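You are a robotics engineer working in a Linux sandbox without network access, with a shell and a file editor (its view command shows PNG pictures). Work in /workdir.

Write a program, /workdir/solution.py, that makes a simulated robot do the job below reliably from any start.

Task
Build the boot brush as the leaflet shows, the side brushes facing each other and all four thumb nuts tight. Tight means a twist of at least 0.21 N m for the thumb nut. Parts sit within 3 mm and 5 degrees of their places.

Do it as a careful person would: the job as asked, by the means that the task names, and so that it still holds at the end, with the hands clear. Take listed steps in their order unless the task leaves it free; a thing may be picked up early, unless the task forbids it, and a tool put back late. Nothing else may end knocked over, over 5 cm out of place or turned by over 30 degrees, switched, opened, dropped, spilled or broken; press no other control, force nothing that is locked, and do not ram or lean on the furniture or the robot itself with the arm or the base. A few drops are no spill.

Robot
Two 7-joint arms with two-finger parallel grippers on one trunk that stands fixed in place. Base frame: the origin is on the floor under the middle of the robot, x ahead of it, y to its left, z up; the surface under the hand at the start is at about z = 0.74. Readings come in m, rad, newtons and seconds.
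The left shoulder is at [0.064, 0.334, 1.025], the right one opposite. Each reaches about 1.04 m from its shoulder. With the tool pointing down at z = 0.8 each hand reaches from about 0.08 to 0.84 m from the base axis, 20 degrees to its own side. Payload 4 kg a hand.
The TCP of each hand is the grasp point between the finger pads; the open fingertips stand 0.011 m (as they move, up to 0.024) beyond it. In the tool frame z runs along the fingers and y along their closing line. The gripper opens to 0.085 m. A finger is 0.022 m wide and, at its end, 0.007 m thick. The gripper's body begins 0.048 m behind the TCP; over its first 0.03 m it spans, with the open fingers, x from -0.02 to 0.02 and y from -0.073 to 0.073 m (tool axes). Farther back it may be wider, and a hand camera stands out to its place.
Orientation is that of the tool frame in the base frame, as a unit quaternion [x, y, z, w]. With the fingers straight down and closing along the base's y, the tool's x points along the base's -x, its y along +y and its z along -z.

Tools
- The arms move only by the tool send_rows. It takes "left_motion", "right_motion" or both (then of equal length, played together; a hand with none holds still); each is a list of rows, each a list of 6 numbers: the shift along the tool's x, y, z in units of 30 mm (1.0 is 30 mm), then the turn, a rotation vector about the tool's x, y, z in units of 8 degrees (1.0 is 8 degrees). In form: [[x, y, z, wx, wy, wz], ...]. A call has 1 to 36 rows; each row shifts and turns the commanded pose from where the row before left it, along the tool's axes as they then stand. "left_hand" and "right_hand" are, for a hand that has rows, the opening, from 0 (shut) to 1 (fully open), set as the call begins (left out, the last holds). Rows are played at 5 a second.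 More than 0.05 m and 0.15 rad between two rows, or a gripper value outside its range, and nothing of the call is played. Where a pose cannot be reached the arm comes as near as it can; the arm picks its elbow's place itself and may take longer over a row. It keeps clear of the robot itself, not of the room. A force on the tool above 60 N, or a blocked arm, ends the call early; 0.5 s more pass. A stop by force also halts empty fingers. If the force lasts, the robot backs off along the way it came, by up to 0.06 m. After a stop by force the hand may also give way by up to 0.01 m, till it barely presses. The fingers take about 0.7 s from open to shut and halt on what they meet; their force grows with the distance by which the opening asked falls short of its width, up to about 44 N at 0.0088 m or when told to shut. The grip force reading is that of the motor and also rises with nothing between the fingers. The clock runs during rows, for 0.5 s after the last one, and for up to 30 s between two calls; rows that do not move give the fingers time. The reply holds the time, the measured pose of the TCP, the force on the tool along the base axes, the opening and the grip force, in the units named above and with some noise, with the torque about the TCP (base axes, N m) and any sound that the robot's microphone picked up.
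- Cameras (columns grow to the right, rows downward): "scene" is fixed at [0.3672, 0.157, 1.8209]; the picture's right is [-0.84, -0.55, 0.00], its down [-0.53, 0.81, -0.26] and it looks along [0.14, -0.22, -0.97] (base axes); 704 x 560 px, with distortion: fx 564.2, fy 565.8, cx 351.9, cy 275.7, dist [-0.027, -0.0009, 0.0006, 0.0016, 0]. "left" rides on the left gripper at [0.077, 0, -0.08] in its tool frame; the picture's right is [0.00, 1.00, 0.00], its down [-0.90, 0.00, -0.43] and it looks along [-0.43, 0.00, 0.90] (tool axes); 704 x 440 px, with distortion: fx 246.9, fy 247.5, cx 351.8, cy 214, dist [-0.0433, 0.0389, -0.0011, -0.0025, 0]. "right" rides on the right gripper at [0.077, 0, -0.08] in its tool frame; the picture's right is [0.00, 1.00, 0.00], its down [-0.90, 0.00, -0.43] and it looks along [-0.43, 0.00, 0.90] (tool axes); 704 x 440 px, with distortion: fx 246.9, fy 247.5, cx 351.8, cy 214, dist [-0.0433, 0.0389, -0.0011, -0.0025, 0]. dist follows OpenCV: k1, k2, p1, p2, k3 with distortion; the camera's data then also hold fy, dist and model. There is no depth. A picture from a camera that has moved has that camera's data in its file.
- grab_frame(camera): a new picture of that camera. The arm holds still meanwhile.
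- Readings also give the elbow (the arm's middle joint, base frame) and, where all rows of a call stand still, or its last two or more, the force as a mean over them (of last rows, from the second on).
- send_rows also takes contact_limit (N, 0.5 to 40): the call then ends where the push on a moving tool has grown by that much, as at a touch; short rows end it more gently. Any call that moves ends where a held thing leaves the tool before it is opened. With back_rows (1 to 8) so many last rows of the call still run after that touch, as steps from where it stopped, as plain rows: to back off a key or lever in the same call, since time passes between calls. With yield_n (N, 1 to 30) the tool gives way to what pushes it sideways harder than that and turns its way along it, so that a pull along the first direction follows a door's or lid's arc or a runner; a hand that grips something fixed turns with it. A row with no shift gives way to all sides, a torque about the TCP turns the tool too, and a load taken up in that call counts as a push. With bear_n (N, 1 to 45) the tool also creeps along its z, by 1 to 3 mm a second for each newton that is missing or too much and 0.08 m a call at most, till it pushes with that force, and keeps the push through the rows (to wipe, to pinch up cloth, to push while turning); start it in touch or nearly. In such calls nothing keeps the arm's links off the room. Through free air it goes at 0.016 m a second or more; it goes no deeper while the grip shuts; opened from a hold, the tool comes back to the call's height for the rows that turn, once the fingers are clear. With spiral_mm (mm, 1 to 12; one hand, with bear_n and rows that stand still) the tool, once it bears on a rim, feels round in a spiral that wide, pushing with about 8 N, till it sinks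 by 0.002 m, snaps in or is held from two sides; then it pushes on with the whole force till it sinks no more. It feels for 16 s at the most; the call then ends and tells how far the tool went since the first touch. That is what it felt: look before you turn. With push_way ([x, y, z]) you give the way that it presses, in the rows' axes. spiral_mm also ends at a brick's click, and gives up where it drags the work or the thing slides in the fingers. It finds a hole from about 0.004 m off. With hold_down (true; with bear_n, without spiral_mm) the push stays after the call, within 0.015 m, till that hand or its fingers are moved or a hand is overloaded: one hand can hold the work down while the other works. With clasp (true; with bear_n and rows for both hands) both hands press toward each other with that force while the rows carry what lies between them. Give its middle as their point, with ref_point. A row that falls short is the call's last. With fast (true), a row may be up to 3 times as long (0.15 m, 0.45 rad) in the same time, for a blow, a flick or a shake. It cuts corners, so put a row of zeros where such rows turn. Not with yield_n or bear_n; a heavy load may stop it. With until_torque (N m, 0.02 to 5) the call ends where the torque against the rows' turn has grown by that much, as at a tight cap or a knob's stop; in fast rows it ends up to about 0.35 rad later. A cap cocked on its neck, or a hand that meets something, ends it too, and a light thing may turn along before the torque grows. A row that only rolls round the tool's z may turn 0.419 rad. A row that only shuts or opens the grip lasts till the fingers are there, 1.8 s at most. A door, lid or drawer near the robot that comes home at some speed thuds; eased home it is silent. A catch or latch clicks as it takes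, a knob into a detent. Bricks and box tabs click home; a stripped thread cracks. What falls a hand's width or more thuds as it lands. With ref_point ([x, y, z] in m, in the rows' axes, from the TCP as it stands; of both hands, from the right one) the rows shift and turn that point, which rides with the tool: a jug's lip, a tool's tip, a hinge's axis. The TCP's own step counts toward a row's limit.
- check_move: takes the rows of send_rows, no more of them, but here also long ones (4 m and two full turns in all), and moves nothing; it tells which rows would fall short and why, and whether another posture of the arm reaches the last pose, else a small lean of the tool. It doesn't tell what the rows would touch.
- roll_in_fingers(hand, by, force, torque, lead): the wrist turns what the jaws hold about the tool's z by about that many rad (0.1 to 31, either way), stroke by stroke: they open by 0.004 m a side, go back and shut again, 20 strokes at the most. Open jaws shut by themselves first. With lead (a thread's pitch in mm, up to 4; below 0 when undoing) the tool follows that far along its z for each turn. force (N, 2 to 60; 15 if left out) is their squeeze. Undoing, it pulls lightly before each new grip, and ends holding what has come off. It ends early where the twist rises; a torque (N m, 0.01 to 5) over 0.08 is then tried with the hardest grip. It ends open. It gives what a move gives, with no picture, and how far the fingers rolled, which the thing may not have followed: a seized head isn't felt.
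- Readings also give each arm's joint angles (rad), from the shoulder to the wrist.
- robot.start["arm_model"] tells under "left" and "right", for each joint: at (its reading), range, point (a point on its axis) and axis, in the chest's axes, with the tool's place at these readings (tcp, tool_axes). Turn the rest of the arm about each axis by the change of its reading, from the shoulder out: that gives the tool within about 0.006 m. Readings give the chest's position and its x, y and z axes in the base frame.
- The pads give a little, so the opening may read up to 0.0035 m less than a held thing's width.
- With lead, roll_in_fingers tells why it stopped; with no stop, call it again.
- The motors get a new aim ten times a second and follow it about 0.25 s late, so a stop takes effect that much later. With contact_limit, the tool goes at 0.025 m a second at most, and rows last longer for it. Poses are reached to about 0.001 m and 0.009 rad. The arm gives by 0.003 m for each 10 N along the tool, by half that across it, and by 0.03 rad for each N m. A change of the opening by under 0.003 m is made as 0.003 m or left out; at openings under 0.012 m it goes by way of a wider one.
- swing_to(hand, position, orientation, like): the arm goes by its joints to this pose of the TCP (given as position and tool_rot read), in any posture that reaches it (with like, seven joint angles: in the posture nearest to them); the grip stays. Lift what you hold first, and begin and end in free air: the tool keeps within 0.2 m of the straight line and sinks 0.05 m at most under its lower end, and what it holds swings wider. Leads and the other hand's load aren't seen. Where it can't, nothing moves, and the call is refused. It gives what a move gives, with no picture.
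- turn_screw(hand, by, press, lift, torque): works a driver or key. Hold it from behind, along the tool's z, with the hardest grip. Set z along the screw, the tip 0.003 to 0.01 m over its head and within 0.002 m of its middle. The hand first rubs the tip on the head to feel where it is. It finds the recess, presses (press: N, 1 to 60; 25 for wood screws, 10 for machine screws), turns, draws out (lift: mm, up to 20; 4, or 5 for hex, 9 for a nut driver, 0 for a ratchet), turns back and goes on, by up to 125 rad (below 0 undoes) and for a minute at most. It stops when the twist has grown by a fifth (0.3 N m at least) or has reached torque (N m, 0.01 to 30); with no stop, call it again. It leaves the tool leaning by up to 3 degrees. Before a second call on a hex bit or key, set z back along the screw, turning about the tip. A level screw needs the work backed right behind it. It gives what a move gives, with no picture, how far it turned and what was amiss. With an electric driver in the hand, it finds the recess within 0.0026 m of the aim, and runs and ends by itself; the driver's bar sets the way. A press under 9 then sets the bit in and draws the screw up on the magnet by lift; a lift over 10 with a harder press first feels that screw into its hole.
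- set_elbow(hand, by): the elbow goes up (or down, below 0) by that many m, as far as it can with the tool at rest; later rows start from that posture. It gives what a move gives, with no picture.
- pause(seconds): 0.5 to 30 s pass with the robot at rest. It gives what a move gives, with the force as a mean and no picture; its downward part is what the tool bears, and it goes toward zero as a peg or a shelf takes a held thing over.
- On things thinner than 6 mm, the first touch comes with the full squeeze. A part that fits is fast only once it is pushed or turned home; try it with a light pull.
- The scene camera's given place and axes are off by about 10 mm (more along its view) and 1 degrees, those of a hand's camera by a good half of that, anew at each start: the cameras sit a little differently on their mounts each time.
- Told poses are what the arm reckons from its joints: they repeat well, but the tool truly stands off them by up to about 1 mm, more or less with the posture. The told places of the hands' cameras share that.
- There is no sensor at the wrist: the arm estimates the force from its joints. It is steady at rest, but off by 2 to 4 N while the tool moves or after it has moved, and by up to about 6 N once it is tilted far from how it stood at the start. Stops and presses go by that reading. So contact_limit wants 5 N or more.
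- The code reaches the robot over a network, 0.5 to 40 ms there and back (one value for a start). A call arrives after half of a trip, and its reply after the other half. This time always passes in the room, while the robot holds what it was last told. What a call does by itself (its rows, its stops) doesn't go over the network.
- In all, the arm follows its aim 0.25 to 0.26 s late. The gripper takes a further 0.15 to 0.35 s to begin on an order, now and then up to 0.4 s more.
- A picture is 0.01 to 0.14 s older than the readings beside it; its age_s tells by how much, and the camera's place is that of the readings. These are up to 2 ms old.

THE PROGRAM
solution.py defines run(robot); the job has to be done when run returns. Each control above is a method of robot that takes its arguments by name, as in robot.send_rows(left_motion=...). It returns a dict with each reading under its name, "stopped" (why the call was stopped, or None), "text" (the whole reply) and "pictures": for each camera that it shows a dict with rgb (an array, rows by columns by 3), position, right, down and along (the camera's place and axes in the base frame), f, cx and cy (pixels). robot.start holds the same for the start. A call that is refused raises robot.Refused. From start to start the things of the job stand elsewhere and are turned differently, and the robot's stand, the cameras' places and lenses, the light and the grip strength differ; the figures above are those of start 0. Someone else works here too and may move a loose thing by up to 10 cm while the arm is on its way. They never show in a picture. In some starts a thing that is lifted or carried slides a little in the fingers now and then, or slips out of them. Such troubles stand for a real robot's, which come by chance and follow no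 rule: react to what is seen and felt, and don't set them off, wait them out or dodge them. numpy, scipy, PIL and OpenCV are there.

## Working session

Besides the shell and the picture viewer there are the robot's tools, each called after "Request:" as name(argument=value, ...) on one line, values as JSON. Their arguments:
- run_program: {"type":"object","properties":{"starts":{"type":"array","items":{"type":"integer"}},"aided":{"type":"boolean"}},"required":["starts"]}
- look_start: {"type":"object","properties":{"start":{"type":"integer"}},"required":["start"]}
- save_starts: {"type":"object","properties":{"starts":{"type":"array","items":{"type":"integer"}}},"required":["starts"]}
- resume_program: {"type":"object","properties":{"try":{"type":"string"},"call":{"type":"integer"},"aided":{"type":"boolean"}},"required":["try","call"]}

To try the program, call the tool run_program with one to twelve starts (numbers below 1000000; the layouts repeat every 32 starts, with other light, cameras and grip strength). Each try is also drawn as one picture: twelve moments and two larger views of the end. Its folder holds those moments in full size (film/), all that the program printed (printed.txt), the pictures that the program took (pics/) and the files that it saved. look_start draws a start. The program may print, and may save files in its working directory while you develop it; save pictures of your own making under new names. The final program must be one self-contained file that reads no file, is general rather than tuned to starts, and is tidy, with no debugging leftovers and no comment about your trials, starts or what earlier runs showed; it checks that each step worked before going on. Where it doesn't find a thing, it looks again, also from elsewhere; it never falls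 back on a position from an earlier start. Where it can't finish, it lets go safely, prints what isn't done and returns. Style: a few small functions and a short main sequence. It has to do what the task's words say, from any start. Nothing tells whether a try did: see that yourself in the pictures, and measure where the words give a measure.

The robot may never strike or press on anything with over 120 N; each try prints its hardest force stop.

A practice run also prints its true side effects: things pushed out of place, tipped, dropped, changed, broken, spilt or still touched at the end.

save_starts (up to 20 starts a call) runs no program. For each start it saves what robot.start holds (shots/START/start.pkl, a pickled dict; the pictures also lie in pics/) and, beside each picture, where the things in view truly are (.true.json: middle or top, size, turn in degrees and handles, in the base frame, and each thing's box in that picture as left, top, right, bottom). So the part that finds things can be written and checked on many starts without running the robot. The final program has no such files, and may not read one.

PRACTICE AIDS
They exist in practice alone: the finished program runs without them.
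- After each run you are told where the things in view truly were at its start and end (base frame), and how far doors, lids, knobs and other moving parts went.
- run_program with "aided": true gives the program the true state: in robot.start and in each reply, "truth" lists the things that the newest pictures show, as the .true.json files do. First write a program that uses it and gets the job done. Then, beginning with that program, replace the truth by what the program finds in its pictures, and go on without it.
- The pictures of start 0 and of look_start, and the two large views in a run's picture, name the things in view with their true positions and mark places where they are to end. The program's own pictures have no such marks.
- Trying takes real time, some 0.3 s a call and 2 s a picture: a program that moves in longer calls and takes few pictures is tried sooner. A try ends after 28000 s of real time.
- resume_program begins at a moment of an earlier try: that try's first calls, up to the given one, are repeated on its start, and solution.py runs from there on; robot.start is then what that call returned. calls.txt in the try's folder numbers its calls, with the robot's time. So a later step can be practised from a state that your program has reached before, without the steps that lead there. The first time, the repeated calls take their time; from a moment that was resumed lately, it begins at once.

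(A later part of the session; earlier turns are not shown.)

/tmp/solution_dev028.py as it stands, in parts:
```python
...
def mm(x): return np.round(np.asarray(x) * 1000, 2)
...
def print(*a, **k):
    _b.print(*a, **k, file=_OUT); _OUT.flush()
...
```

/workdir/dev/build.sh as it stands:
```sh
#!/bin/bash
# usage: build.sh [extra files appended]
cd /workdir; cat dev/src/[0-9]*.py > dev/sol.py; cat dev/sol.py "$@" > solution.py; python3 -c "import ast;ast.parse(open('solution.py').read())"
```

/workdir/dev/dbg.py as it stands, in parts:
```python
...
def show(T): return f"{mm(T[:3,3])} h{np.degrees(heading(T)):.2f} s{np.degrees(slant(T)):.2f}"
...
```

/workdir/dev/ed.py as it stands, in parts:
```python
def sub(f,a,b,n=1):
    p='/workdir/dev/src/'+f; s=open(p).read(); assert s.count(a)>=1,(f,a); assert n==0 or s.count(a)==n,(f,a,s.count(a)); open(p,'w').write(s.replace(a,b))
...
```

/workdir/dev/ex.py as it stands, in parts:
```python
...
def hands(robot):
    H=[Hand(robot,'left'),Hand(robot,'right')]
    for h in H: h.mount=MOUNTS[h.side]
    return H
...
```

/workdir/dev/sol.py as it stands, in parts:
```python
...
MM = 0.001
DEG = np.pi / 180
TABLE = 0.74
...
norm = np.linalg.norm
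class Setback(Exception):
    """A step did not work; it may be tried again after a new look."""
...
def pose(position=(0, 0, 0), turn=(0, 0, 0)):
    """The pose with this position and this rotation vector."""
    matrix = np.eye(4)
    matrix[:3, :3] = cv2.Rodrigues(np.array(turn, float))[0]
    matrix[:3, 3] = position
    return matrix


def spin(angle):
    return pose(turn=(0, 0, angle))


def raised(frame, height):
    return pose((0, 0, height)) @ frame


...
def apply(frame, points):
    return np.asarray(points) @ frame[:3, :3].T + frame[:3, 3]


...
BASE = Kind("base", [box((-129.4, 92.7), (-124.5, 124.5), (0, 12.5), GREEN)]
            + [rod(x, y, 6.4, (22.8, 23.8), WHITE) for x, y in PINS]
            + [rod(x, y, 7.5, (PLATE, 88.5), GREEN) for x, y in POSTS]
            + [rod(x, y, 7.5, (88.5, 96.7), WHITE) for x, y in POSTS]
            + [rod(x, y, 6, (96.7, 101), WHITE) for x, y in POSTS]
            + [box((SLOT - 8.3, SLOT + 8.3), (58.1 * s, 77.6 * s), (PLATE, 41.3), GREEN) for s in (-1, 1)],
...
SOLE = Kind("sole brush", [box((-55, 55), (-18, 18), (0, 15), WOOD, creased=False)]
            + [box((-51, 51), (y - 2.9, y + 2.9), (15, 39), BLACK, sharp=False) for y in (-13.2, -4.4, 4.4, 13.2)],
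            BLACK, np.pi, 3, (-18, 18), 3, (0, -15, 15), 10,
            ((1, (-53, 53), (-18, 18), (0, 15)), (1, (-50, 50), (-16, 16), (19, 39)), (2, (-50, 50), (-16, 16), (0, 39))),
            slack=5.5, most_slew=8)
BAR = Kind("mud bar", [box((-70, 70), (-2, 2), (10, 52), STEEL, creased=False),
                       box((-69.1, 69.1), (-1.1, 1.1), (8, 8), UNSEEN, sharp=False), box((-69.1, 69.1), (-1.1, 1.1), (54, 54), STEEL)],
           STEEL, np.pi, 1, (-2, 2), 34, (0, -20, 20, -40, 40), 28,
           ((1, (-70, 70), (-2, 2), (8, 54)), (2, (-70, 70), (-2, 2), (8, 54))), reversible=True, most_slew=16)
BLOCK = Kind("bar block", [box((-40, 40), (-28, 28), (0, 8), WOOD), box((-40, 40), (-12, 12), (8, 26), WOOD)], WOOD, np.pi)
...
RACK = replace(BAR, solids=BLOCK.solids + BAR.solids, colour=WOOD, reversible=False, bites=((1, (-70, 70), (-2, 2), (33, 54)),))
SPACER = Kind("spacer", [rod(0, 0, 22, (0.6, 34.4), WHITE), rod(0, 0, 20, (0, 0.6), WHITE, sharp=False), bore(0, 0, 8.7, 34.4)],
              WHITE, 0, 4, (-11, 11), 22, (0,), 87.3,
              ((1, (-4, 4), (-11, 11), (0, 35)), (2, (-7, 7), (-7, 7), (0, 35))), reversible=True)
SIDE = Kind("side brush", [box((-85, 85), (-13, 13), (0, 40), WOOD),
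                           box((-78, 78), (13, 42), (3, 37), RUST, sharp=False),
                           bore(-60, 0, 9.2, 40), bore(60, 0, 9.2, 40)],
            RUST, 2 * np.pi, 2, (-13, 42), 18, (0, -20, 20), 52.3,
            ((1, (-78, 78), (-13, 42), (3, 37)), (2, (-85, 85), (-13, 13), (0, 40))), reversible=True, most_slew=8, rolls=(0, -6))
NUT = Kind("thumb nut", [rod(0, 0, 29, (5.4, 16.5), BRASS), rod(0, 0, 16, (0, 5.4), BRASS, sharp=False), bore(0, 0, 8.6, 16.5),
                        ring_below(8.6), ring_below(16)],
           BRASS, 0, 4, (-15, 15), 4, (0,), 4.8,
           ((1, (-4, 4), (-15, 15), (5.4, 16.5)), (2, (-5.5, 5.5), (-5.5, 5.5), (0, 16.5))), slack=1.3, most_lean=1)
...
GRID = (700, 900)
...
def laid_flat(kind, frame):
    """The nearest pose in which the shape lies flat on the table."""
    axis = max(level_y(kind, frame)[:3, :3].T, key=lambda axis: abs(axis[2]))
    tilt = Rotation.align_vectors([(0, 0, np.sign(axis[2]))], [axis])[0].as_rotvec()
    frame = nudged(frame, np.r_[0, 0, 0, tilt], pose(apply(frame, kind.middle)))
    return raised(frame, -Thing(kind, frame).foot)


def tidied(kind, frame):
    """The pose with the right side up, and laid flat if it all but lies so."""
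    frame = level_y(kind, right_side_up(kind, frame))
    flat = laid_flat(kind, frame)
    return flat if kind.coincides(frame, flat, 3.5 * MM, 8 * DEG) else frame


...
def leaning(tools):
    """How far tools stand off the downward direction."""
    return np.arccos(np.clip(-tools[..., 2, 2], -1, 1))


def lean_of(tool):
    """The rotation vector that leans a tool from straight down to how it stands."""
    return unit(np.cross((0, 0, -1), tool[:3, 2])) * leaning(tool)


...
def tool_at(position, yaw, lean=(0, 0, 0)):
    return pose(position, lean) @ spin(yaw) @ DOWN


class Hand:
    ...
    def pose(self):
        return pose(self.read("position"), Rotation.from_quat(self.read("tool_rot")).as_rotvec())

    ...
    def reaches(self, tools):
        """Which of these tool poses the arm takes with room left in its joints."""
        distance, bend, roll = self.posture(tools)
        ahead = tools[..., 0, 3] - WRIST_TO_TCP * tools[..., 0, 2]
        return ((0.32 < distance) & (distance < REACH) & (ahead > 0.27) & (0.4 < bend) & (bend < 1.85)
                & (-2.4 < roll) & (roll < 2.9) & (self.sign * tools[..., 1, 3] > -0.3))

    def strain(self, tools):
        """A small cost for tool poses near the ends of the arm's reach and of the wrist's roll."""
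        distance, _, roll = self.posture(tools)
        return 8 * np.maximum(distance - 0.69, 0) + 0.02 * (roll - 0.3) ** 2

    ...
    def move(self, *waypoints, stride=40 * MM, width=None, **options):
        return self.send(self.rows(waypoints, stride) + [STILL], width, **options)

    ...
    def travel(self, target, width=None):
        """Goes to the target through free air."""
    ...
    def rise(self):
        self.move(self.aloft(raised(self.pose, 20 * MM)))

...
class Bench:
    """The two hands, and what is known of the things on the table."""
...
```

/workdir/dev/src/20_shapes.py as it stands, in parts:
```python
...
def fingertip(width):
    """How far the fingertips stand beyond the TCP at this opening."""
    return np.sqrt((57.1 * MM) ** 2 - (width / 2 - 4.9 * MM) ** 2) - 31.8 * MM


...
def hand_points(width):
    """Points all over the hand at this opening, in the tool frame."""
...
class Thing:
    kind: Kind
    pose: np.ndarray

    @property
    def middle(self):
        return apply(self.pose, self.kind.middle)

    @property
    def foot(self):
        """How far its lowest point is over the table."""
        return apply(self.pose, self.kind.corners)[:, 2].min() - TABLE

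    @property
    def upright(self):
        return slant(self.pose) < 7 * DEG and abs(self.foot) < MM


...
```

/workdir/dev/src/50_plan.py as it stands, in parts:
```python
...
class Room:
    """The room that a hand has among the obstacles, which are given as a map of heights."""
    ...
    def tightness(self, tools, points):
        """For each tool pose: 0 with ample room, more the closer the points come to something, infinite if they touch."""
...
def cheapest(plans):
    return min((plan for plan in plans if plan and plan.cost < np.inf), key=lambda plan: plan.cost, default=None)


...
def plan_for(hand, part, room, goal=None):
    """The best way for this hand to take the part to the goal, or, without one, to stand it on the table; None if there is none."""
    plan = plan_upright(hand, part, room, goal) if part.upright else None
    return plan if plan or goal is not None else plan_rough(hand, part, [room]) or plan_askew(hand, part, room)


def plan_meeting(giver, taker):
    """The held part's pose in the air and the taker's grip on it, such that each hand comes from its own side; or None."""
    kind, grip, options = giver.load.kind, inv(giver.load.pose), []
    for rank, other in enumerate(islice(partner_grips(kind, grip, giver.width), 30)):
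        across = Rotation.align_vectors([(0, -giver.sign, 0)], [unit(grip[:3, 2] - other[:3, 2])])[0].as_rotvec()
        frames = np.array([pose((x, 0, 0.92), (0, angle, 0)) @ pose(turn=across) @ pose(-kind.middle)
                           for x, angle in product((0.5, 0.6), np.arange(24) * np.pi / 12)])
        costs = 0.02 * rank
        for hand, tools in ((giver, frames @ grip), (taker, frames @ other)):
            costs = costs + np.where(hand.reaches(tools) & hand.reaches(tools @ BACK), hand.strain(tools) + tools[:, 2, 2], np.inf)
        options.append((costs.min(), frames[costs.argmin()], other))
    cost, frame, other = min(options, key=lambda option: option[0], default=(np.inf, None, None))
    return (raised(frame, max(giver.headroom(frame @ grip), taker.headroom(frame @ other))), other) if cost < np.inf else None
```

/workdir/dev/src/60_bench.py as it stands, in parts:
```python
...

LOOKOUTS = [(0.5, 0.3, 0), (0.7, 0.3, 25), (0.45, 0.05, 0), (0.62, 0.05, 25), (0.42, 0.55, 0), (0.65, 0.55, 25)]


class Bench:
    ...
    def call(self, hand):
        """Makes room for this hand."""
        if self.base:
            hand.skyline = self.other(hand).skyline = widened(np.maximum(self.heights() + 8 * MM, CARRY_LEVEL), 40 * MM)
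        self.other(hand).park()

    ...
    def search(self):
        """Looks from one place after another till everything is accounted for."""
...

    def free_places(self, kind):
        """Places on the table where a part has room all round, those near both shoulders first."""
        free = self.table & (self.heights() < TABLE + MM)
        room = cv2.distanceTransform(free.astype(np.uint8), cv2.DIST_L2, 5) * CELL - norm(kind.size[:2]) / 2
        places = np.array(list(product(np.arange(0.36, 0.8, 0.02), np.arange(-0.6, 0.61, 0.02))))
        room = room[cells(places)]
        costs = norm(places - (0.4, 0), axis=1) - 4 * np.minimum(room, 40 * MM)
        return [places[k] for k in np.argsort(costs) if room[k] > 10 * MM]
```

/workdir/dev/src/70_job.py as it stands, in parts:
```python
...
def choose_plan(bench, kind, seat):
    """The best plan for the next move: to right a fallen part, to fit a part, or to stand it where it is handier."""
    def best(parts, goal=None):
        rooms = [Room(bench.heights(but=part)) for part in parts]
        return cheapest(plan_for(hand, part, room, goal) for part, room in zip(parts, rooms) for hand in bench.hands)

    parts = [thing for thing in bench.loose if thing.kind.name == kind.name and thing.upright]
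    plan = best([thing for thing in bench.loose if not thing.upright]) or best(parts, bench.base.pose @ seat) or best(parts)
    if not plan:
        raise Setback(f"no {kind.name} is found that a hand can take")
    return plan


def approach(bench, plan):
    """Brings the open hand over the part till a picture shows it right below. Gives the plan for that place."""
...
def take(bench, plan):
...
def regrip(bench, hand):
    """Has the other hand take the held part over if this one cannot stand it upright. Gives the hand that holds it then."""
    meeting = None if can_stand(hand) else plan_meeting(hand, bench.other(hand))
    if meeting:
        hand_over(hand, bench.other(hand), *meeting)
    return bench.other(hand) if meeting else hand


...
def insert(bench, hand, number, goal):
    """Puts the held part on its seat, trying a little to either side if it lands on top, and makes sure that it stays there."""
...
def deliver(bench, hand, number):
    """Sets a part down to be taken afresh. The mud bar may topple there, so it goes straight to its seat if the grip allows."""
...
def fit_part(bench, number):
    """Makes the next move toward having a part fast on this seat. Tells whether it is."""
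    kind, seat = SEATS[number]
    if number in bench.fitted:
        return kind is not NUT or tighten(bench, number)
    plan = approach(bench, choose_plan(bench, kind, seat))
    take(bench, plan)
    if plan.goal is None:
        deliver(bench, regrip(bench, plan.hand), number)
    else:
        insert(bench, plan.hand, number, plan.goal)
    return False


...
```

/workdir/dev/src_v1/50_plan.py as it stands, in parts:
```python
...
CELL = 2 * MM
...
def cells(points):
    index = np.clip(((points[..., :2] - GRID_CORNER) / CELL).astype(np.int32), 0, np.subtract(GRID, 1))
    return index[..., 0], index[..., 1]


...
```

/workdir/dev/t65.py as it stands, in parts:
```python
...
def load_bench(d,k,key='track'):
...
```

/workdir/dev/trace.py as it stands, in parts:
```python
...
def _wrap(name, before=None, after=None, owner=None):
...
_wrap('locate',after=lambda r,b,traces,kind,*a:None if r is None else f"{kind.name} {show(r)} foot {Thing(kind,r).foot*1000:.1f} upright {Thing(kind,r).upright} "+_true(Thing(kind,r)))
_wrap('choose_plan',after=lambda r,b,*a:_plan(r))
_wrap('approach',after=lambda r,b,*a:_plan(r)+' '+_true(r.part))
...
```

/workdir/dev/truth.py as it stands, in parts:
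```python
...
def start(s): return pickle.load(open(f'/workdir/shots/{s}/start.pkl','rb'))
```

```bash
cd /workdir/dev; cp -r src src_v4; python3 - <<'E'
from ed import *
sub('60_bench.py','''    def free_places(self, kind):
        """Places on the table where a part has room all round, those near both shoulders first."""
        free = self.table & (self.heights() < TABLE + MM)
        room = cv2.distanceTransform(free.astype(np.uint8), cv2.DIST_L2, 5) * CELL - norm(kind.size[:2]) / 2
        places = np.array(list(product(np.arange(0.36, 0.8, 0.02), np.arange(-0.6, 0.61, 0.02))))
        room = room[cells(places)]
        costs = norm(places - (0.4, 0), axis=1) - 4 * np.minimum(room, 40 * MM)
        return [places[k] for k in np.argsort(costs) if room[k] > 10 * MM]
''','''    def clearance(self, but=None):
        """A map of how far each place is from the nearest thing or edge of the table."""
        return cv2.distanceTransform(np.uint8(self.table & (self.heights(but) < TABLE + MM)), cv2.DIST_L2, 5) * CELL

    def free_places(self, kind):
        """Places on the table where a part has room all round, those near both shoulders first."""
        places = np.array(list(product(np.arange(0.36, 0.8, 0.02), np.arange(-0.6, 0.61, 0.02))))
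        room = self.clearance()[cells(places)] - norm(kind.size[:2]) / 2
        costs = norm(places - (0.4, 0), axis=1) - 4 * np.minimum(room, 40 * MM)
        return [places[k] for k in np.argsort(costs) if room[k] > 10 * MM]

    def free_shifts(self, part):
        """The shifts by which a part can slide without running into anything, those that leave it near and with room first."""
        heights, clearance, points = self.heights(but=part), self.clearance(but=part), apply(part.pose, part.kind.skin)

        def is_free(shift):
            sunk = (heights[cells(points + np.linspace(0, shift, 40)[:, None])] > points[:, 2] + 2 * MM).mean(1)
            return sunk.max() < sunk[0] + 0.01 and self.table[cells(points + 1.2 * shift)].all()

        def cost(shift):
            return norm((part.middle + shift)[:2] - (0.5, 0)) - 6 * min(clearance[cells(points + shift)].min(), 30 * MM)

        return sorted(filter(is_free, SLIDES), key=cost)
''')
sub('60_bench.py','''(0.65, 0.55, 25)]
''','''(0.65, 0.55, 25)]
SLIDES = [apply(spin(angle * DEG), (length * MM, 0, 0)) for length, angle in product((40, 70, 110, 160), range(0, 360, 10))]
''')
sub('50_plan.py','''def plan_meeting(''','''def plan_slide(hands, part, room, shifts):
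    """The first of the shifts by which a hand can slide a part with shut fingers on top of it: hand, tool pose and shift."""
    tools = np.array([tool_at((0, 0, 0), yaw * DEG, apply(spin(way * DEG), (lean * DEG, 0, 0)))
                      for yaw, way, lean in product(range(0, 360, 30), range(0, 360, 45), (1, 22, 44))])
    tools[:, :2, 3] = part.middle[:2] - fingertip(0) * tools[:, :2, 2]
    tools[:, 2, 3] = apply(part.pose, part.kind.corners)[:, 2].max() - (tools[:, 2, :3] @ hand_points(0).T).min(1)
    tools = tools[room.tightness(tools, hand_points(0)) < np.inf]
    for shift in shifts:
        options = [(leaning(tool) + hand.strain(tool), hand, tool) for hand in hands
                   for tool in tools[hand.reaches(tools) & hand.reaches(raised(tools, 15 * MM)) & hand.reaches(pose(shift) @ tools)]]
        for _, hand, tool in sorted(options, key=lambda option: option[0]):
            if room.tightness(np.array([pose(step) @ tool for step in np.linspace(0, shift, 12)]), hand_points(0)).max() < np.inf:
                return hand, tool, shift
    raise Setback(f"no hand can get at the {part.kind.name}")


def plan_meeting(''')
sub('70_job.py','''    plan = best([thing for thing in bench.loose if not thing.upright]) or best(parts, bench.base.pose @ seat) or best(parts)
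    if not plan:
        raise Setback(f"no {kind.name} is found that a hand can take")
    return plan
''','''    return best([thing for thing in bench.loose if not thing.upright]) or best(parts, bench.base.pose @ seat) or best(parts)


def slide_clear(bench, kind):
    """Presses the shut fingers on a part that no hand can take, and slides it to where it is nearer or has more room."""
    part = next((thing for thing in bench.loose if thing.kind is kind), None)
    if not part:
        raise Setback(f"no {kind.name} is found that a hand can take")
    hand, tool, shift = plan_slide(bench.hands, part, Room(bench.heights(but=part)), bench.free_shifts(part))
    bench.call(hand)
    hand.travel(raised(tool, 15 * MM), 0)
    bench.loose.remove(part)
    bench.strays.append(Thing(kind, pose(shift) @ part.pose))
    if hand.move(raised(tool, (part.middle[2] - part.top) - 5 * MM), stride=3 * MM, contact_limit=7):
        pressed = raised(hand.pose, -2 * MM)
        hand.move(pressed, pose(shift) @ pressed, stride=5 * MM, contact_limit=25)
    hand.rise()
    bench.search()
''')
sub('70_job.py','''    plan = approach(bench, choose_plan(bench, kind, seat))
    take(bench, plan)
    if plan.goal is None:
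        deliver(bench, regrip(bench, plan.hand), number)
    else:
        insert(bench, plan.hand, number, plan.goal)
    return False
''','''    plan = choose_plan(bench, kind, seat)
    if not plan:
        return slide_clear(bench, kind)
    plan = approach(bench, plan)
    take(bench, plan)
    if plan.goal is None:
        deliver(bench, regrip(bench, plan.hand), number)
    else:
        insert(bench, plan.hand, number, plan.goal)
    return False
''')
sub('50_plan.py',"apply(part.pose, part.kind.corners)[:, 2].max() - (tools","part.top - (tools")
sub('20_shapes.py','''    @property
    def upright(self):''','''    @property
    def top(self):
        return apply(self.pose, self.kind.corners)[:, 2].max()

    @property
    def upright(self):''')
sub('70_job.py',"raised(tool, (part.middle[2] - part.top) - 5 * MM)","raised(tool, part.middle[2] - part.top - 5 * MM)")
E
bash build.sh; cat > t75.py <<'E'
from t65 import *
for d,k in (('353',42),('358',44),('346',100)):
    b,L,st=load_bench('/workdir/runs/031_start'+d,k,'state')
    th=[t for t in b.loose if not t.upright][0]
    for it in range(4):
        t0=time.time(); sh=b.free_shifts(th); t1=time.time()
        try: h,tool,shift=plan_slide(b.hands,th,Room(b.heights(but=th)),sh)
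        except Setback as e: print(d,len(sh),e); break
        print(d,mm(th.middle),len(sh),mm(sh[0]),'->',h.side,mm(tool[:3,3]),'lean',np.round(lean_of(tool)/DEG),mm(shift),round(t1-t0,1),round(time.time()-t1,1))
        th.pose=tidied(th.kind,laid_flat(th.kind,pose(shift)@th.pose))
        p=cheapest(plan_for(h,th,Room(b.heights(but=th))) for h in b.hands)
        if p: print('   plan',p.hand.side,p.cost); break
E
OMP_NUM_THREADS=1 python3 t75.py
```

```text
353 [861.95 307.78 747.72] 54 [ -54.72 -150.35    0.  ] -> left [852.55 307.78 783.2 ] lean [ -0. -22.  -0.] [ -54.72 -150.35    0.  ] 0.1 0.1
353 [807.22 157.43 742.  ] 30 [-34.64  20.     0.  ] -> left [797.83 157.43 772.24] lean [ -0. -22.  -0.] [-34.64  20.     0.  ] 0.1 0.1
   plan left 11.67466622515215
358 [457.54 -96.06 742.  ] 40 [  0. 110.   0.] -> left [457.85 -95.75 769.26] lean [-1.  1.  0.] [  0. 110.   0.] 0.1 0.1
   plan left 5.623293312376176
346 [500.94 -98.54 787.58] 4 [40.  0.  0.] -> right [ 500.94 -115.97  825.35] lean [44.  0.  0.] [40.  0.  0.] 0.1 0.0
346 3 no hand can get at the thumb nut
```

```bash
cd /workdir/dev; cat > mkresume.py <<'E'
from t65 import *
import zlib,base64
out={}
for a in sys.argv[1:]:
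    d,k=a.split(':'); k=int(k); d='/workdir/runs/'+d
    b,L,st=load_bench(d,k,'state'); M={e['side']:e['mount'] for e in L}
    f=round(float(start(int(d.split('start')[1])%32)['arm_model']['left']['point'][0][0]),6)
    r=L[k]['reading']; key=[list(map(float,r[L[k]['side']+'_position'])),L[k]['side']]
    out[d]=dict(st=st,M=M,table=np.packbits(b.table).tobytes(),foreign=b.foreign.astype(np.float32).tobytes(),key=key,t=r['time'])
    print(d,k,r['time'],[l.strip() for l in open(d+'/calls.txt') if abs(float(l.split()[1])-r['time'])<.06])
def plain(x):
    if isinstance(x,np.ndarray): return x.tolist()
    if isinstance(x,dict): return {k:plain(v) for k,v in x.items()}
    if isinstance(x,(list,tuple)): return [plain(v) for v in x]
    return x
blob=base64.b64encode(zlib.compress(pickle.dumps(plain(out)),9)).decode()
open('resume.py','w').write(f'''
import zlib as _z, base64 as _64, pickle as _pk
_STATES=_pk.loads(_z.decompress(_64.b64decode({blob!r})))
def _resumed(b):
    S=min(_STATES.values(),key=lambda S:norm(np.array(b.hands[0].reading[S['key'][1]+'_position'])-S['key'][0])+abs(S['t']-b.hands[0].reading['time'])*.001); st=S['st']
    KN={{k.name:k for k in (BASE,SOLE,BAR,BLOCK,SPACER,SIDE,NUT)}}; KN['rack']=RACK
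    for h in b.hands: h.mount=np.array(S['M'][h.side])
    b.base=Thing(BASE,np.array(st['base'])); b.loose=[Thing(KN[n],np.array(p)) for n,p in st['loose']]
    b.strays=[Thing(KN[n],np.array(p)) for n,p in st['strays']]
    b.fitted={{n:Thing(KN[k],np.array(p)) for n,(k,p) in st['fitted'].items()}}
    b.table=np.unpackbits(np.frombuffer(S['table'],np.uint8)).reshape(GRID)>0; b.foreign=np.frombuffer(S['foreign'],np.float32).reshape(GRID).copy()
    return True
Bench.survey=_resumed
def tighten(bench,number): return True
_fp=fit_part
def fit_part(bench,number):
    return number>max(bench.fitted,default=0) and number>=_UPTO(bench) or _fp(bench,number)
_U=[]
def _UPTO(b):
    if not _U: _U.append(max(b.fitted)+2)
    return _U[0]
''')
E
python3 mkresume.py 031_start353:40 031_start358:43 031_start346:96
cat >> trace.py <<'E'
_wrap('plan_slide',after=lambda r,b,*a:f"{r[0].side} {show(r[1])} lean {np.round(lean_of(r[1])/DEG)} shift {mm(r[2])}")
E
sed -i "s/_wrap('choose_plan',after=lambda r,b,\*a:_plan(r))/_wrap('choose_plan',after=lambda r,b,*a:r and _plan(r))/" trace.py; cd ..; bash dev/build.sh dev/dbg.py dev/resume.py dev/trace.py; grep -n "^== 1[0-3]" runs/031_start346/log.txt | head
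```

```text
/workdir/runs/031_start353 40 298.4 ['134 298.4 s send_rows', '135 298.4 s grab_frame']
/workdir/runs/031_start358 43 322.1 ['142 322.1 s send_rows', '143 322.1 s grab_frame']
/workdir/runs/031_start346 96 743.9 ['334 743.9 s send_rows', '335 743.9 s grab_frame']
394:== 10 thumb nut
422:== 10 thumb nut
454:== 10 thumb nut
479:== 10 thumb nut (fitted)
480:== 11 thumb nut
505:== 11 thumb nut (fitted)
506:== 12 thumb nut
527:== 12 thumb nut
553:== 12 thumb nut (fitted)
554:== 13 thumb nut
```

Request:
resume_program(try="runs/031_start358", call=142, aided=true)

```text
start 358: the program ran to its end; ended at 461 s after 59 calls; force stops 0; side effects: none; picture: runs/032_start358/film.png
truly, at the start (base frame, m): boot brush base middle [0.581, -0.162, 0.79], turned -106.0 degrees; sole brush middle [0.509, 0.125, 0.759], turned 170.0 degrees; sole brush middle [0.499, 0.253, 0.759], turned -138.0 degrees; sole brush middle [0.84, 0.191, 0.759], turned 66.0 degrees; mud bar middle [0.634, 0.225, 0.771], turned -108.0 degrees; side brush middle [0.685, 0.041, 0.76], turned -91.0 degrees; side brush middle [0.513, -0.368, 0.76], turned 83.0 degrees; post spacer middle [0.524, -0.485, 0.757], turned -80.0 degrees; post spacer middle [0.384, -0.438, 0.757], turned -154.0 degrees; post spacer middle [0.394, -0.371, 0.757], turned -160.0 degrees; post spacer middle [0.385, -0.321, 0.757], turned -134.0 degrees; thumb nut middle [0.743, -0.519, 0.748], turned -10.0 degrees; thumb nut middle [0.694, -0.385, 0.748], turned -70.0 degrees; thumb nut middle [0.437, -0.451, 0.748], turned 164.0 degrees; thumb nut middle [0.72, -0.601, 0.748], turned -169.0 degrees; bar block middle [0.634, 0.225, 0.753], turned -18.0 degrees
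truly, at the end (base frame, m): boot brush base middle [0.581, -0.162, 0.79], turned -106.0 degrees; sole brush middle [0.6, -0.167, 0.773], turned -106.0 degrees; sole brush middle [0.54, -0.151, 0.773], turned 74.0 degrees; sole brush middle [0.659, -0.184, 0.773], turned 74.0 degrees; mud bar middle [0.49, -0.135, 0.777], turned -106.0 degrees; side brush middle [0.685, 0.041, 0.76], turned -91.0 degrees; side brush middle [0.513, -0.368, 0.76], turned 83.0 degrees; post spacer middle [0.524, -0.485, 0.757], turned -80.0 degrees; post spacer middle [0.384, -0.438, 0.757], turned -154.0 degrees; post spacer middle [0.394, -0.371, 0.757], turned -160.0 degrees; post spacer middle [0.385, -0.321, 0.757], turned -134.0 degrees; thumb nut middle [0.743, -0.519, 0.748], turned -10.0 degrees; thumb nut middle [0.694, -0.385, 0.748], turned -70.0 degrees; thumb nut middle [0.437, -0.451, 0.748], turned 164.0 degrees; thumb nut middle [0.72, -0.601, 0.748], turned -169.0 degrees
```

```bash
cd /workdir; cut -c1-210 runs/032_start358/log.txt | head -40
```

```text
  survey [v-1 cpu0.0] 
      base [ 599.09 -167.09  740.  ] h-16.27 s0.00
      side brush [ 512.14 -383.8   741.41] h-6.54 s6.00
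      side brush [685.13  55.57 740.  ] h179.13 s0.00
      thumb nut [ 437.65 -450.51  740.  ] h0.00 s0.00
      thumb nut [ 720.55 -600.15  740.  ] h0.00 s0.00
      thumb nut [ 744.53 -518.84  740.  ] h0.00 s0.00
      thumb nut [ 694.59 -384.56  740.  ] h0.00 s0.00
      spacer [ 385.17 -437.26  740.  ] h0.00 s0.00
      spacer [ 385.94 -320.19  740.  ] h0.00 s0.00
      spacer [ 394.32 -370.45  740.  ] h0.00 s0.00
      spacer [ 524.72 -484.54  740.  ] h0.00 s0.00
      bar block [634.64 224.92 740.  ] h72.35 s0.00
      mud bar [427.76 -87.47 742.  ] h73.91 s90.00 missing [] foreign 31209
  draw_base_near [v-1 cpu0.1] [ 599.09 -167.09  740.  ] h-16.27 s0.00
== 0 sole brush (fitted)
== 1 sole brush (fitted)
== 2 sole brush (fitted)
== 3 mud bar
  choose_plan [v-1 cpu1.6] None
  plan_slide [v-1 cpu0.1] left [457.85 -95.75 769.26] h-60.00 s179.00 lean [-1.  1.  0.] shift [  0. 110.   0.]
    #1 t330 r 25  p[ 480.9 -530.2 1049.7] w85.2 F[-0.9 -0.4  1. ]     
    #2 t335 l 24 {'left_hand': 0.0} p[456.3 -96.9 786.1] w0.0 F[2.3 0.6 0.2]     
    #3 t337 l 9 {'contact_limit': 7} p[457.4 -96.5 768.4] w0.0 F[0.4 0.5 0.5] STOP stopped in row 9 (left hand): the force on the tool changed     
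    #4 t342 l 24 {'contact_limit': 25} p[457.6  12.4 768.2] w0.0 F[ 1.2 -0.7  3.3]     
    #5 t344 l 4  p[457.7  12.9 880. ] w0.0 F[ 1.5 -0.4  0.6]     
  track_down mud bar [427.76  22.53 742.  ] h73.91 s90.00 at [457.54  13.94 742.  ]
    #6 t348 l 19 {'left_hand': 1.0} p[428.   14.6 925.1] w84.8 F[ 0.4 -0.4  0.3]     
    #8 t352 l 15 {'left_hand': 1.0} p[454.2 -15.6 924.8] w84.8 F[ 2.  -0.6  0.4]     
    #10 t356 l 15 {'left_hand': 1.0} p[486.9   8.5 924.5] w84.8 F[ 0.4 -0.6  0.9]     
    #12 t359 l 15 {'left_hand': 1.0} p[465.2  43.8 924.7] w84.8 F[ 1.5 -1.  -0.3]     
  locate [v3 cpu8.5] mud bar [488.88   2.84 742.  ] h73.99 s90.00 foot 0.0 upright False true-est [-0.08  0.61  0.  ] yaw 74.0 tilt 90
  track_down [v3 cpu9.8] True fitted 3->3
== 3 mud bar
  choose_plan [v3 cpu0.4] right mud bar at [488.88   2.84 742.  ] h73.99 s90.00 lean 90/0 off [ -0.   -20.36  31.  ] w46+8 goal None cost 5.61
    #14 t373 l 17  p[ 478.5  529.8 1049.4] w84.8 F[1.3 0.8 0.6]     
    #15 t377 r 19 {'right_hand': 1.0} p[459.2  11.5 880.4] w85.2 F[ 0.2 -0.4  1.8]     
  observe [v4 cpu0.0] 12
  seen_at [v4 cpu0.0] True mud bar edges 0.78 [0.94 0.   0.  ] [-0.   -0.06  0.  ] true-est [-0.33 -0.27  0.  ] yaw 74.0 tilt 90
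    #17 t379 r 5 {'right_hand': 0.729} p[459.3  11.2 880.5] w62.4 F[ 0.2 -0.4  1.6]     
```

Request:
resume_program(try="runs/031_start353", call=134, aided=true)

```text
start 353: the program ran to its end; ended at 837 s after 159 calls; force stops 0; side effects: none; picture: runs/033_start353/film.png
truly, at the start (base frame, m): boot brush base middle [0.579, 0.044, 0.79], turned -170.0 degrees; sole brush middle [0.549, 0.392, 0.759], turned -133.0 degrees; sole brush middle [0.46, 0.334, 0.759], turned 86.0 degrees; sole brush middle [0.675, 0.372, 0.759], turned -84.0 degrees; mud bar middle [0.822, 0.322, 0.771], turned -102.0 degrees; side brush middle [0.618, 0.254, 0.76], turned -99.0 degrees; side brush middle [0.603, -0.192, 0.76], turned 176.0 degrees; post spacer middle [0.776, -0.233, 0.757], turned -127.0 degrees; post spacer middle [0.772, -0.122, 0.757], turned 114.0 degrees; post spacer middle [0.769, 0.059, 0.757], turned -134.0 degrees; post spacer middle [0.538, -0.339, 0.757], turned 162.0 degrees; thumb nut middle [0.764, -0.287, 0.748], turned -141.0 degrees; thumb nut middle [0.47, -0.367, 0.748], turned 120.0 degrees; thumb nut middle [0.685, -0.207, 0.748], turned 100.0 degrees; thumb nut middle [0.633, -0.355, 0.748], turned -60.0 degrees
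truly, at the end (base frame, m): boot brush base middle [0.569, 0.042, 0.79], turned -171.0 degrees; sole brush middle [0.563, 0.085, 0.773], turned -171.0 degrees; sole brush middle [0.572, 0.023, 0.773], turned -171.0 degrees; sole brush middle [0.582, -0.038, 0.773], turned 9.0 degrees; mud bar middle [0.89, 0.266, 0.742], turned -96.0 degrees; side brush middle [0.618, 0.254, 0.76], turned -99.0 degrees; side brush middle [0.603, -0.192, 0.76], turned 176.0 degrees; post spacer middle [0.776, -0.233, 0.757], turned -127.0 degrees; post spacer middle [0.772, -0.122, 0.757], turned 114.0 degrees; post spacer middle [0.769, 0.059, 0.757], turned -134.0 degrees; post spacer middle [0.538, -0.339, 0.757], turned 162.0 degrees; thumb nut middle [0.764, -0.287, 0.748], turned -141.0 degrees; thumb nut middle [0.47, -0.367, 0.748], turned 120.0 degrees; thumb nut middle [0.685, -0.207, 0.748], turned 100.0 degrees; thumb nut middle [0.633, -0.355, 0.748], turned -60.0 degrees
```

Request:
resume_program(try="runs/031_start346", call=334, aided=true)

```text
start 346: the program ran to its end; ended at 782 s after 20 calls; force stops 0; side effects: none; picture: runs/034_start346/film.png
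truly, at the start (base frame, m): boot brush base middle [0.577, -0.032, 0.79], turned -8.0 degrees; sole brush middle [0.554, 0.305, 0.759], turned -114.0 degrees; sole brush middle [0.419, 0.239, 0.759], turned -121.0 degrees; sole brush middle [0.586, 0.168, 0.759], turned -50.0 degrees; mud bar middle [0.713, 0.221, 0.771], turned -118.0 degrees; side brush middle [0.544, 0.424, 0.76], turned 99.0 degrees; side brush middle [0.563, -0.24, 0.76], turned -95.0 degrees; post spacer middle [0.605, -0.311, 0.757], turned -136.0 degrees; post spacer middle [0.416, -0.421, 0.757], turned -142.0 degrees; post spacer middle [0.78, -0.244, 0.757], turned -68.0 degrees; post spacer middle [0.397, -0.218, 0.757], turned 67.0 degrees; thumb nut middle [0.621, -0.449, 0.748], turned 136.0 degrees; thumb nut middle [0.491, -0.344, 0.748], turned 9.0 degrees; thumb nut middle [0.473, -0.419, 0.748], turned 87.0 degrees; thumb nut middle [0.58, -0.381, 0.748], turned -8.0 degrees; bar block middle [0.713, 0.221, 0.753], turned -28.0 degrees
truly, at the end (base frame, m): boot brush base middle [0.577, -0.032, 0.79], turned -8.0 degrees; sole brush middle [0.589, 0.047, 0.773], turned 172.0 degrees; sole brush middle [0.58, -0.014, 0.773], turned 172.0 degrees; sole brush middle [0.572, -0.076, 0.773], turned -8.0 degrees; mud bar middle [0.565, -0.127, 0.777], turned 172.0 degrees; side brush middle [0.494, -0.008, 0.809], turned -8.0 degrees; side brush middle [0.663, -0.032, 0.809], turned 172.0 degrees; post spacer middle [0.488, 0.053, 0.772], turned -143.0 degrees; post spacer middle [0.669, -0.094, 0.772], turned -117.0 degrees; post spacer middle [0.686, 0.025, 0.771], turned -31.0 degrees; post spacer middle [0.472, -0.066, 0.772], turned 90.0 degrees; thumb nut middle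 [0.67, -0.094, 0.845], turned 159.0 degrees; thumb nut middle [0.491, -0.344, 0.748], turned 9.0 degrees; thumb nut middle [0.501, -0.099, 0.787], turned 146.0 degrees; thumb nut middle [0.58, -0.381, 0.748], turned -8.0 degrees
```

```bash
cd /workdir; cut -c1-200 runs/033_start353/log.txt | sed -n '19,110p' | grep -v "left_hand': 1.0\|right_hand': 1.0"; echo ------; grep -v "^      " runs/034_start346/log.txt | grep -v "(fitted)" | cut -c1-200 | head -40
```

```text
== 3 mud bar
  choose_plan [v-1 cpu0.5] None
  plan_slide [v-1 cpu0.1] left [852.55 307.78 783.2 ] h-31.91 s158.00 lean [ -0. -22.  -0.] shift [ -54.72 -150.35    0.  ]
    #1 t306 l 27 {'left_hand': 0.0} p[852.6 307.5 797.5] w0.0 F[-1.5  0.6  0.7]     
    #2 t309 l 10 {'contact_limit': 7} p[853.9 307.6 777.3] w0.0 F[-2.4 -1.1  5.5]     
    #3 t311 l 4  p[853.5 308.1 877.5] w0.0 F[-1.8  0.2  0.6]     
  track_down mud bar [835.06 145.16 741.78] h-113.59 s78.95 at [807.22 157.43 747.72]
  locate [v3 cpu6.0] mud bar [890.59 295.64 742.57] h-113.55 s78.95 foot 1.0 upright False true-est [ 0.25 -0.91 -1.51] yaw -113.0 tilt 104
  track_down [v3 cpu7.4] True fitted 3->3
== 3 mud bar
  choose_plan [v3 cpu0.1] None
  plan_slide [v3 cpu0.0] left [853.36 307.91 784.25] h-31.91 s158.00 lean [ -0. -22.  -0.] shift [ -54.72 -150.35    0.  ]
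    #12 t342 l 25 {'left_hand': 0.0} p[853.8 307.3 798.3] w0.0 F[-1.  -0.6  0. ]     
    #13 t344 l 10 {'contact_limit': 7} p[854.1 307.8 777.3] w0.0 F[-1.6 -1.1  4.9]     
    #14 t346 l 4  p[854.2 307.5 877.9] w0.0 F[-0.6  0.5  0.5]     
  track_down mud bar [835.87 145.29 742.57] h-113.55 s78.95 at [808.03 157.56 748.51]
  locate [v7 cpu6.0] mud bar [891.28 295.77 742.47] h-113.30 s79.33 foot 0.8 upright False true-est [-0.35 -0.94 -1.21] yaw -113.0 tilt 103
  track_down [v7 cpu7.3] True fitted 3->3
== 3 mud bar
  choose_plan [v7 cpu0.2] None
  plan_slide [v7 cpu0.0] left [853.95 307.94 783.86] h-31.91 s158.00 lean [ -0. -22.  -0.] shift [ -54.72 -150.35    0.  ]
    #23 t377 l 25 {'left_hand': 0.0} p[853.9 308.  797.7] w0.0 F[-1.5 -0.1  0. ]     
    #24 t379 l 10 {'contact_limit': 7} p[855.6 307.3 777. ] w0.0 F[-3.3  0.   4.4]     
    #25 t381 l 4  p[854.5 307.3 879.1] w0.0 F[-1.1 -0.3  0.3]     
  track_down mud bar [836.56 145.42 742.47] h-113.30 s79.33 at [808.63 157.59 748.21]
  locate [v11 cpu7.7] mud bar [892.56 295.77 742.43] h-112.97 s80.03 foot 0.7 upright False true-est [-0.5  -0.79 -0.8 ] yaw -113.0 tilt 103
  track_down [v11 cpu8.9] True fitted 3->3
== 3 mud bar
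  choose_plan [v11 cpu0.2] None
  plan_slide [v11 cpu0.0] left [855.1  307.79 783.15] h-31.91 s158.00 lean [ -0. -22.  -0.] shift [ -54.72 -150.35    0.  ]
    #34 t413 l 25 {'left_hand': 0.0} p[854.9 306.3 798.3] w0.0 F[-1.6  0.3 -0.3]     
    #35 t416 l 11 {'contact_limit': 7} p[856.  307.7 777. ] w0.0 F[-2.2 -1.1  4.8]     
    #36 t418 l 4  p[855.8 307.4 877.4] w0.0 F[-1.4  0.3  0. ]     
  track_down mud bar [837.84 145.42 742.43] h-112.97 s80.03 at [809.77 157.44 747.8 ]
  locate [v15 cpu6.7] mud bar [892.62 295.84 742.76] h-112.77 s79.89 foot 1.1 upright False true-est [-0.53 -0.76 -1.2 ] yaw -112.0 tilt 103
  track_down [v15 cpu7.9] True fitted 3->3
== 3 mud bar
  choose_plan [v15 cpu0.2] None
  plan_slide [v15 cpu0.0] left [855.13 307.76 783.57] h-31.91 s158.00 lean [ -0. -22.  -0.] shift [ -54.72 -150.35    0.  ]
    #45 t449 l 25 {'left_hand': 0.0} p[853.8 308.3 797.9] w0.0 F[-1.2  0.6 -0.6]     
    #46 t452 l 10 {'contact_limit': 7} p[856.  307.4 776.8] w0.0 F[-2.7 -0.3  1.3] STOP stopped in row 10 (left hand): the force on the tool changed    
    #47 t459 l 34 {'contact_limit': 25} p[800.9 154.9 776.3] w0.0 F[-0.2 -0.4 -0.8]     
    #48 t460 l 4  p[801.5 155.2 884.5] w0.0 F[-0.3 -0.6  0.6]     
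  track_down mud bar [837.9  145.49 742.76] h-112.77 s79.89 at [809.8  157.41 748.2 ]
  locate [v19 cpu7.7] mud bar [832.39 298.32 742.  ] h-110.44 s90.00 foot 0.0 upright False true-est [-0.43 -0.5   0.  ] yaw -111.0 tilt 90
  track_down [v19 cpu9.0] True fitted 3->3
== 3 mud bar
  choose_plan [v19 cpu0.3] None
  plan_slide [v19 cpu0.0] left [852.04 287.5  771.38] h-0.00 s158.00 lean [ -0. -22.  -0.] shift [ 30.64 -25.71   0.  ]
    #57 t492 l 22 {'left_hand': 0.0} p[852.4 287.3 786.9] w0.0 F[-1.6 -0.5 -0.7]     
    #58 t495 l 9 {'contact_limit': 7} p[852.3 286.8 770.2] w0.0 F[-0.3 -0.6  1.2] STOP stopped in row 9 (left hand): the force on the tool changed     
    #59 t497 l 10 {'contact_limit': 25} p[883.  260.5 770.3] w0.0 F[-2.4  0.5  3.9]     
    #60 t499 l 4  p[882.8 261.7 881. ] w0.0 F[-0.9  0.9  0.2]     
  track_down mud bar [863.03 272.61 742.  ] h-110.44 s90.00 at [892.08 261.79 742.  ]
  locate [v23 cpu8.5] mud bar [858.6  269.84 742.  ] h83.97 s90.00 foot 0.0 upright False true-est [-0.43 -0.59  0.  ] yaw -96.0 tilt 90
  track_down [v23 cpu9.8] True fitted 3->3
== 3 mud bar
  choose_plan [v23 cpu0.2] None
  plan_slide [v23 cpu0.0] left [877.1  278.91 771.13] h9.27 s136.00 lean [-31. -31.  -0.] shift [ 37.59 -13.68   0.  ]
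    #69 t533 l 25 {'left_hand': 0.0} p[876.4 278.4 787.2] w0.0 F[-0.5  0.3  0.7]     
    #70 t535 l 9 {'contact_limit': 7} p[878.5 278.8 768.5] w0.0 F[-1.4  0.8  6.2]     
    #71 t536 l 4  p[878.1 279.2 878.9] w0.0 F[-1.2 -0.1  1.8]     
  track_down mud bar [896.19 256.16 742.  ] h83.97 s90.00 at [927.01 252.91 742.  ]
  locate [v27 cpu7.9] mud bar [859.03 269.97 742.  ] h83.97 s90.00 foot 0.0 upright False true-est [ 0.14 -0.72  0.  ] yaw -96.0 tilt 90
------
  survey [v-1 cpu0.0] 
  draw_base_near [v-1 cpu0.1] [579.79 -12.97 740.  ] h82.20 s0.00
== 10 thumb nut
  choose_plan [v-1 cpu4.4] right thumb nut at [ 620.91 -447.85  740.  ] h0.00 s0.00 lean 0/0 off [-0.   0.  28.4] w30+8 goal [669.78 -92.83 836.2 ] h172.20 s0.00 cost 0.03
    #1 t750 r 8 {'right_hand': 1.0} p[ 620.9 -447.3  880.7] w85.2 F[ 1.5 -0.9 -0.2]     
  observe [v0 cpu0.1] 5
  seen_at [v0 cpu0.0] True thumb nut edges 0.94 [0.02 0.01 0.  ] [ 0.    0.   -0.11] true-est [-0.15 -1.28 -0.25] yaw 136.0 tilt 0
    #3 t753 r 5 {'right_hand': 0.541} p[ 620.9 -447.3  880.7] w46.4 F[ 1.5 -0.9 -0.2]     
    #4 t755 r 6 {'right_hand': 0.541} p[ 620.  -448.1  818.1] w46.4 F[ 1.6 -1.2 -1. ]     
  observe [v1 cpu0.1] 5
  seen_at [v1 cpu0.0] True thumb nut edges 0.92 [-0.01 -0.08  0.  ] [ 0.    0.   -0.46] true-est [-0.32 -1.2  -0.25] yaw 136.0 tilt 0
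  approach [v1 cpu0.7] right thumb nut at [ 621.32 -447.8   740.  ] h-0.57 s0.00 lean 0/0 off [-0.   0.  28.4] w30+8 goal [669.78 -92.83 836.2 ] h-157.80 s0.00 cost 0.00 true-est [-0.32 -1.2  -0.25] y
    #6 t756 r 2  p[ 621.8 -447.6  819. ] w46.4 F[ 1.8 -1.4 -0.5]     
    #7 t759 r 3 {'contact_limit': 10} p[ 621.3 -447.7  768.1] w46.4 F[ 1.1 -0.1  0. ]     
    #8 t761 r 5 {'right_hand': 0.0} p[ 621.3 -448.   768.3] w29.2 F[ 1.2 -0.8  0. ]     
    #9 t767 r 27  p[669.3 -92.7 897.3] w29.2 F[ 1.2 -1.8 -0.7]     
  check_load [v2 cpu0.4] thumb nut slid(tool axes) [-0.4   0.05 -0.28] [-0.01  0.03  0.  ] edges 0.69 true-est [-0.02 -1.18  0.47] yaw 159.0 tilt 1
  refit_base [v2 cpu0.4] seat moved [ 0.11  0.83 -0.49] [ 0.05  0.05 -0.  ] edges 0.68 0.7
    #11 t769 r 2  p[669.3 -92.6 897.1] w29.2 F[ 1.1 -2.3 -0.2]     
  check_load [v3 cpu0.4] thumb nut slid(tool axes) [-0.07 -0.01 -0.04] [0.02 0.03 0.  ] edges 0.71 true-est [ 0.14 -1.04  0.63] yaw 159.0 tilt 0
  refit_base [v3 cpu0.5] seat moved [-0.45 -0.18 -0.38] [0.05 0.04 0.04] edges 0.67 0.71
    #13 t771 r 2  p[669.6 -92.4 876.1] w29.2 F[ 0.8 -0.4  0.2]     
    #14 t773 r 9 {'contact_limit': 8} p[669.6 -92.8 864.1] w29.2 F[ 0.2 -0.1  1.3] STOP stopped in row 8 (right hand): the force on the tool changed    
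  press_home [v3 cpu0.0] True above 0.4 aside [-0.08  0.32]
    #16 t776 r 5 {'right_hand': 0.438} p[669.7 -92.9 864.2] w37.2 F[ 0.9 -0.1  1.1]     
    #17 t777 r 2  p[669.8 -92.8 883.8] w37.2 F[ 0.5 -1.1 -0.7]     
  seen_at [v4 cpu0.0] True thumb nut edges 0.81 [-0.18  0.56 -0.  ] [0.06 1.44 0.12] true-est [ 0.68 -0.69  0.94] yaw 159.0 tilt 0
== 11 thumb nut
== 12 thumb nut
== 13 thumb nut
    #19 t778 r 2  p[670.1 -92.2 904.1] w37.2 F[ 1.1 -0.3 -0.3]     
    #20 t782 r 17  p[ 479.  -530.6 1048.8] w37.2 F[1.2 1.1 0.6]     
The boot brush is built.
END sim 782.4 real 38.6427264213562
```

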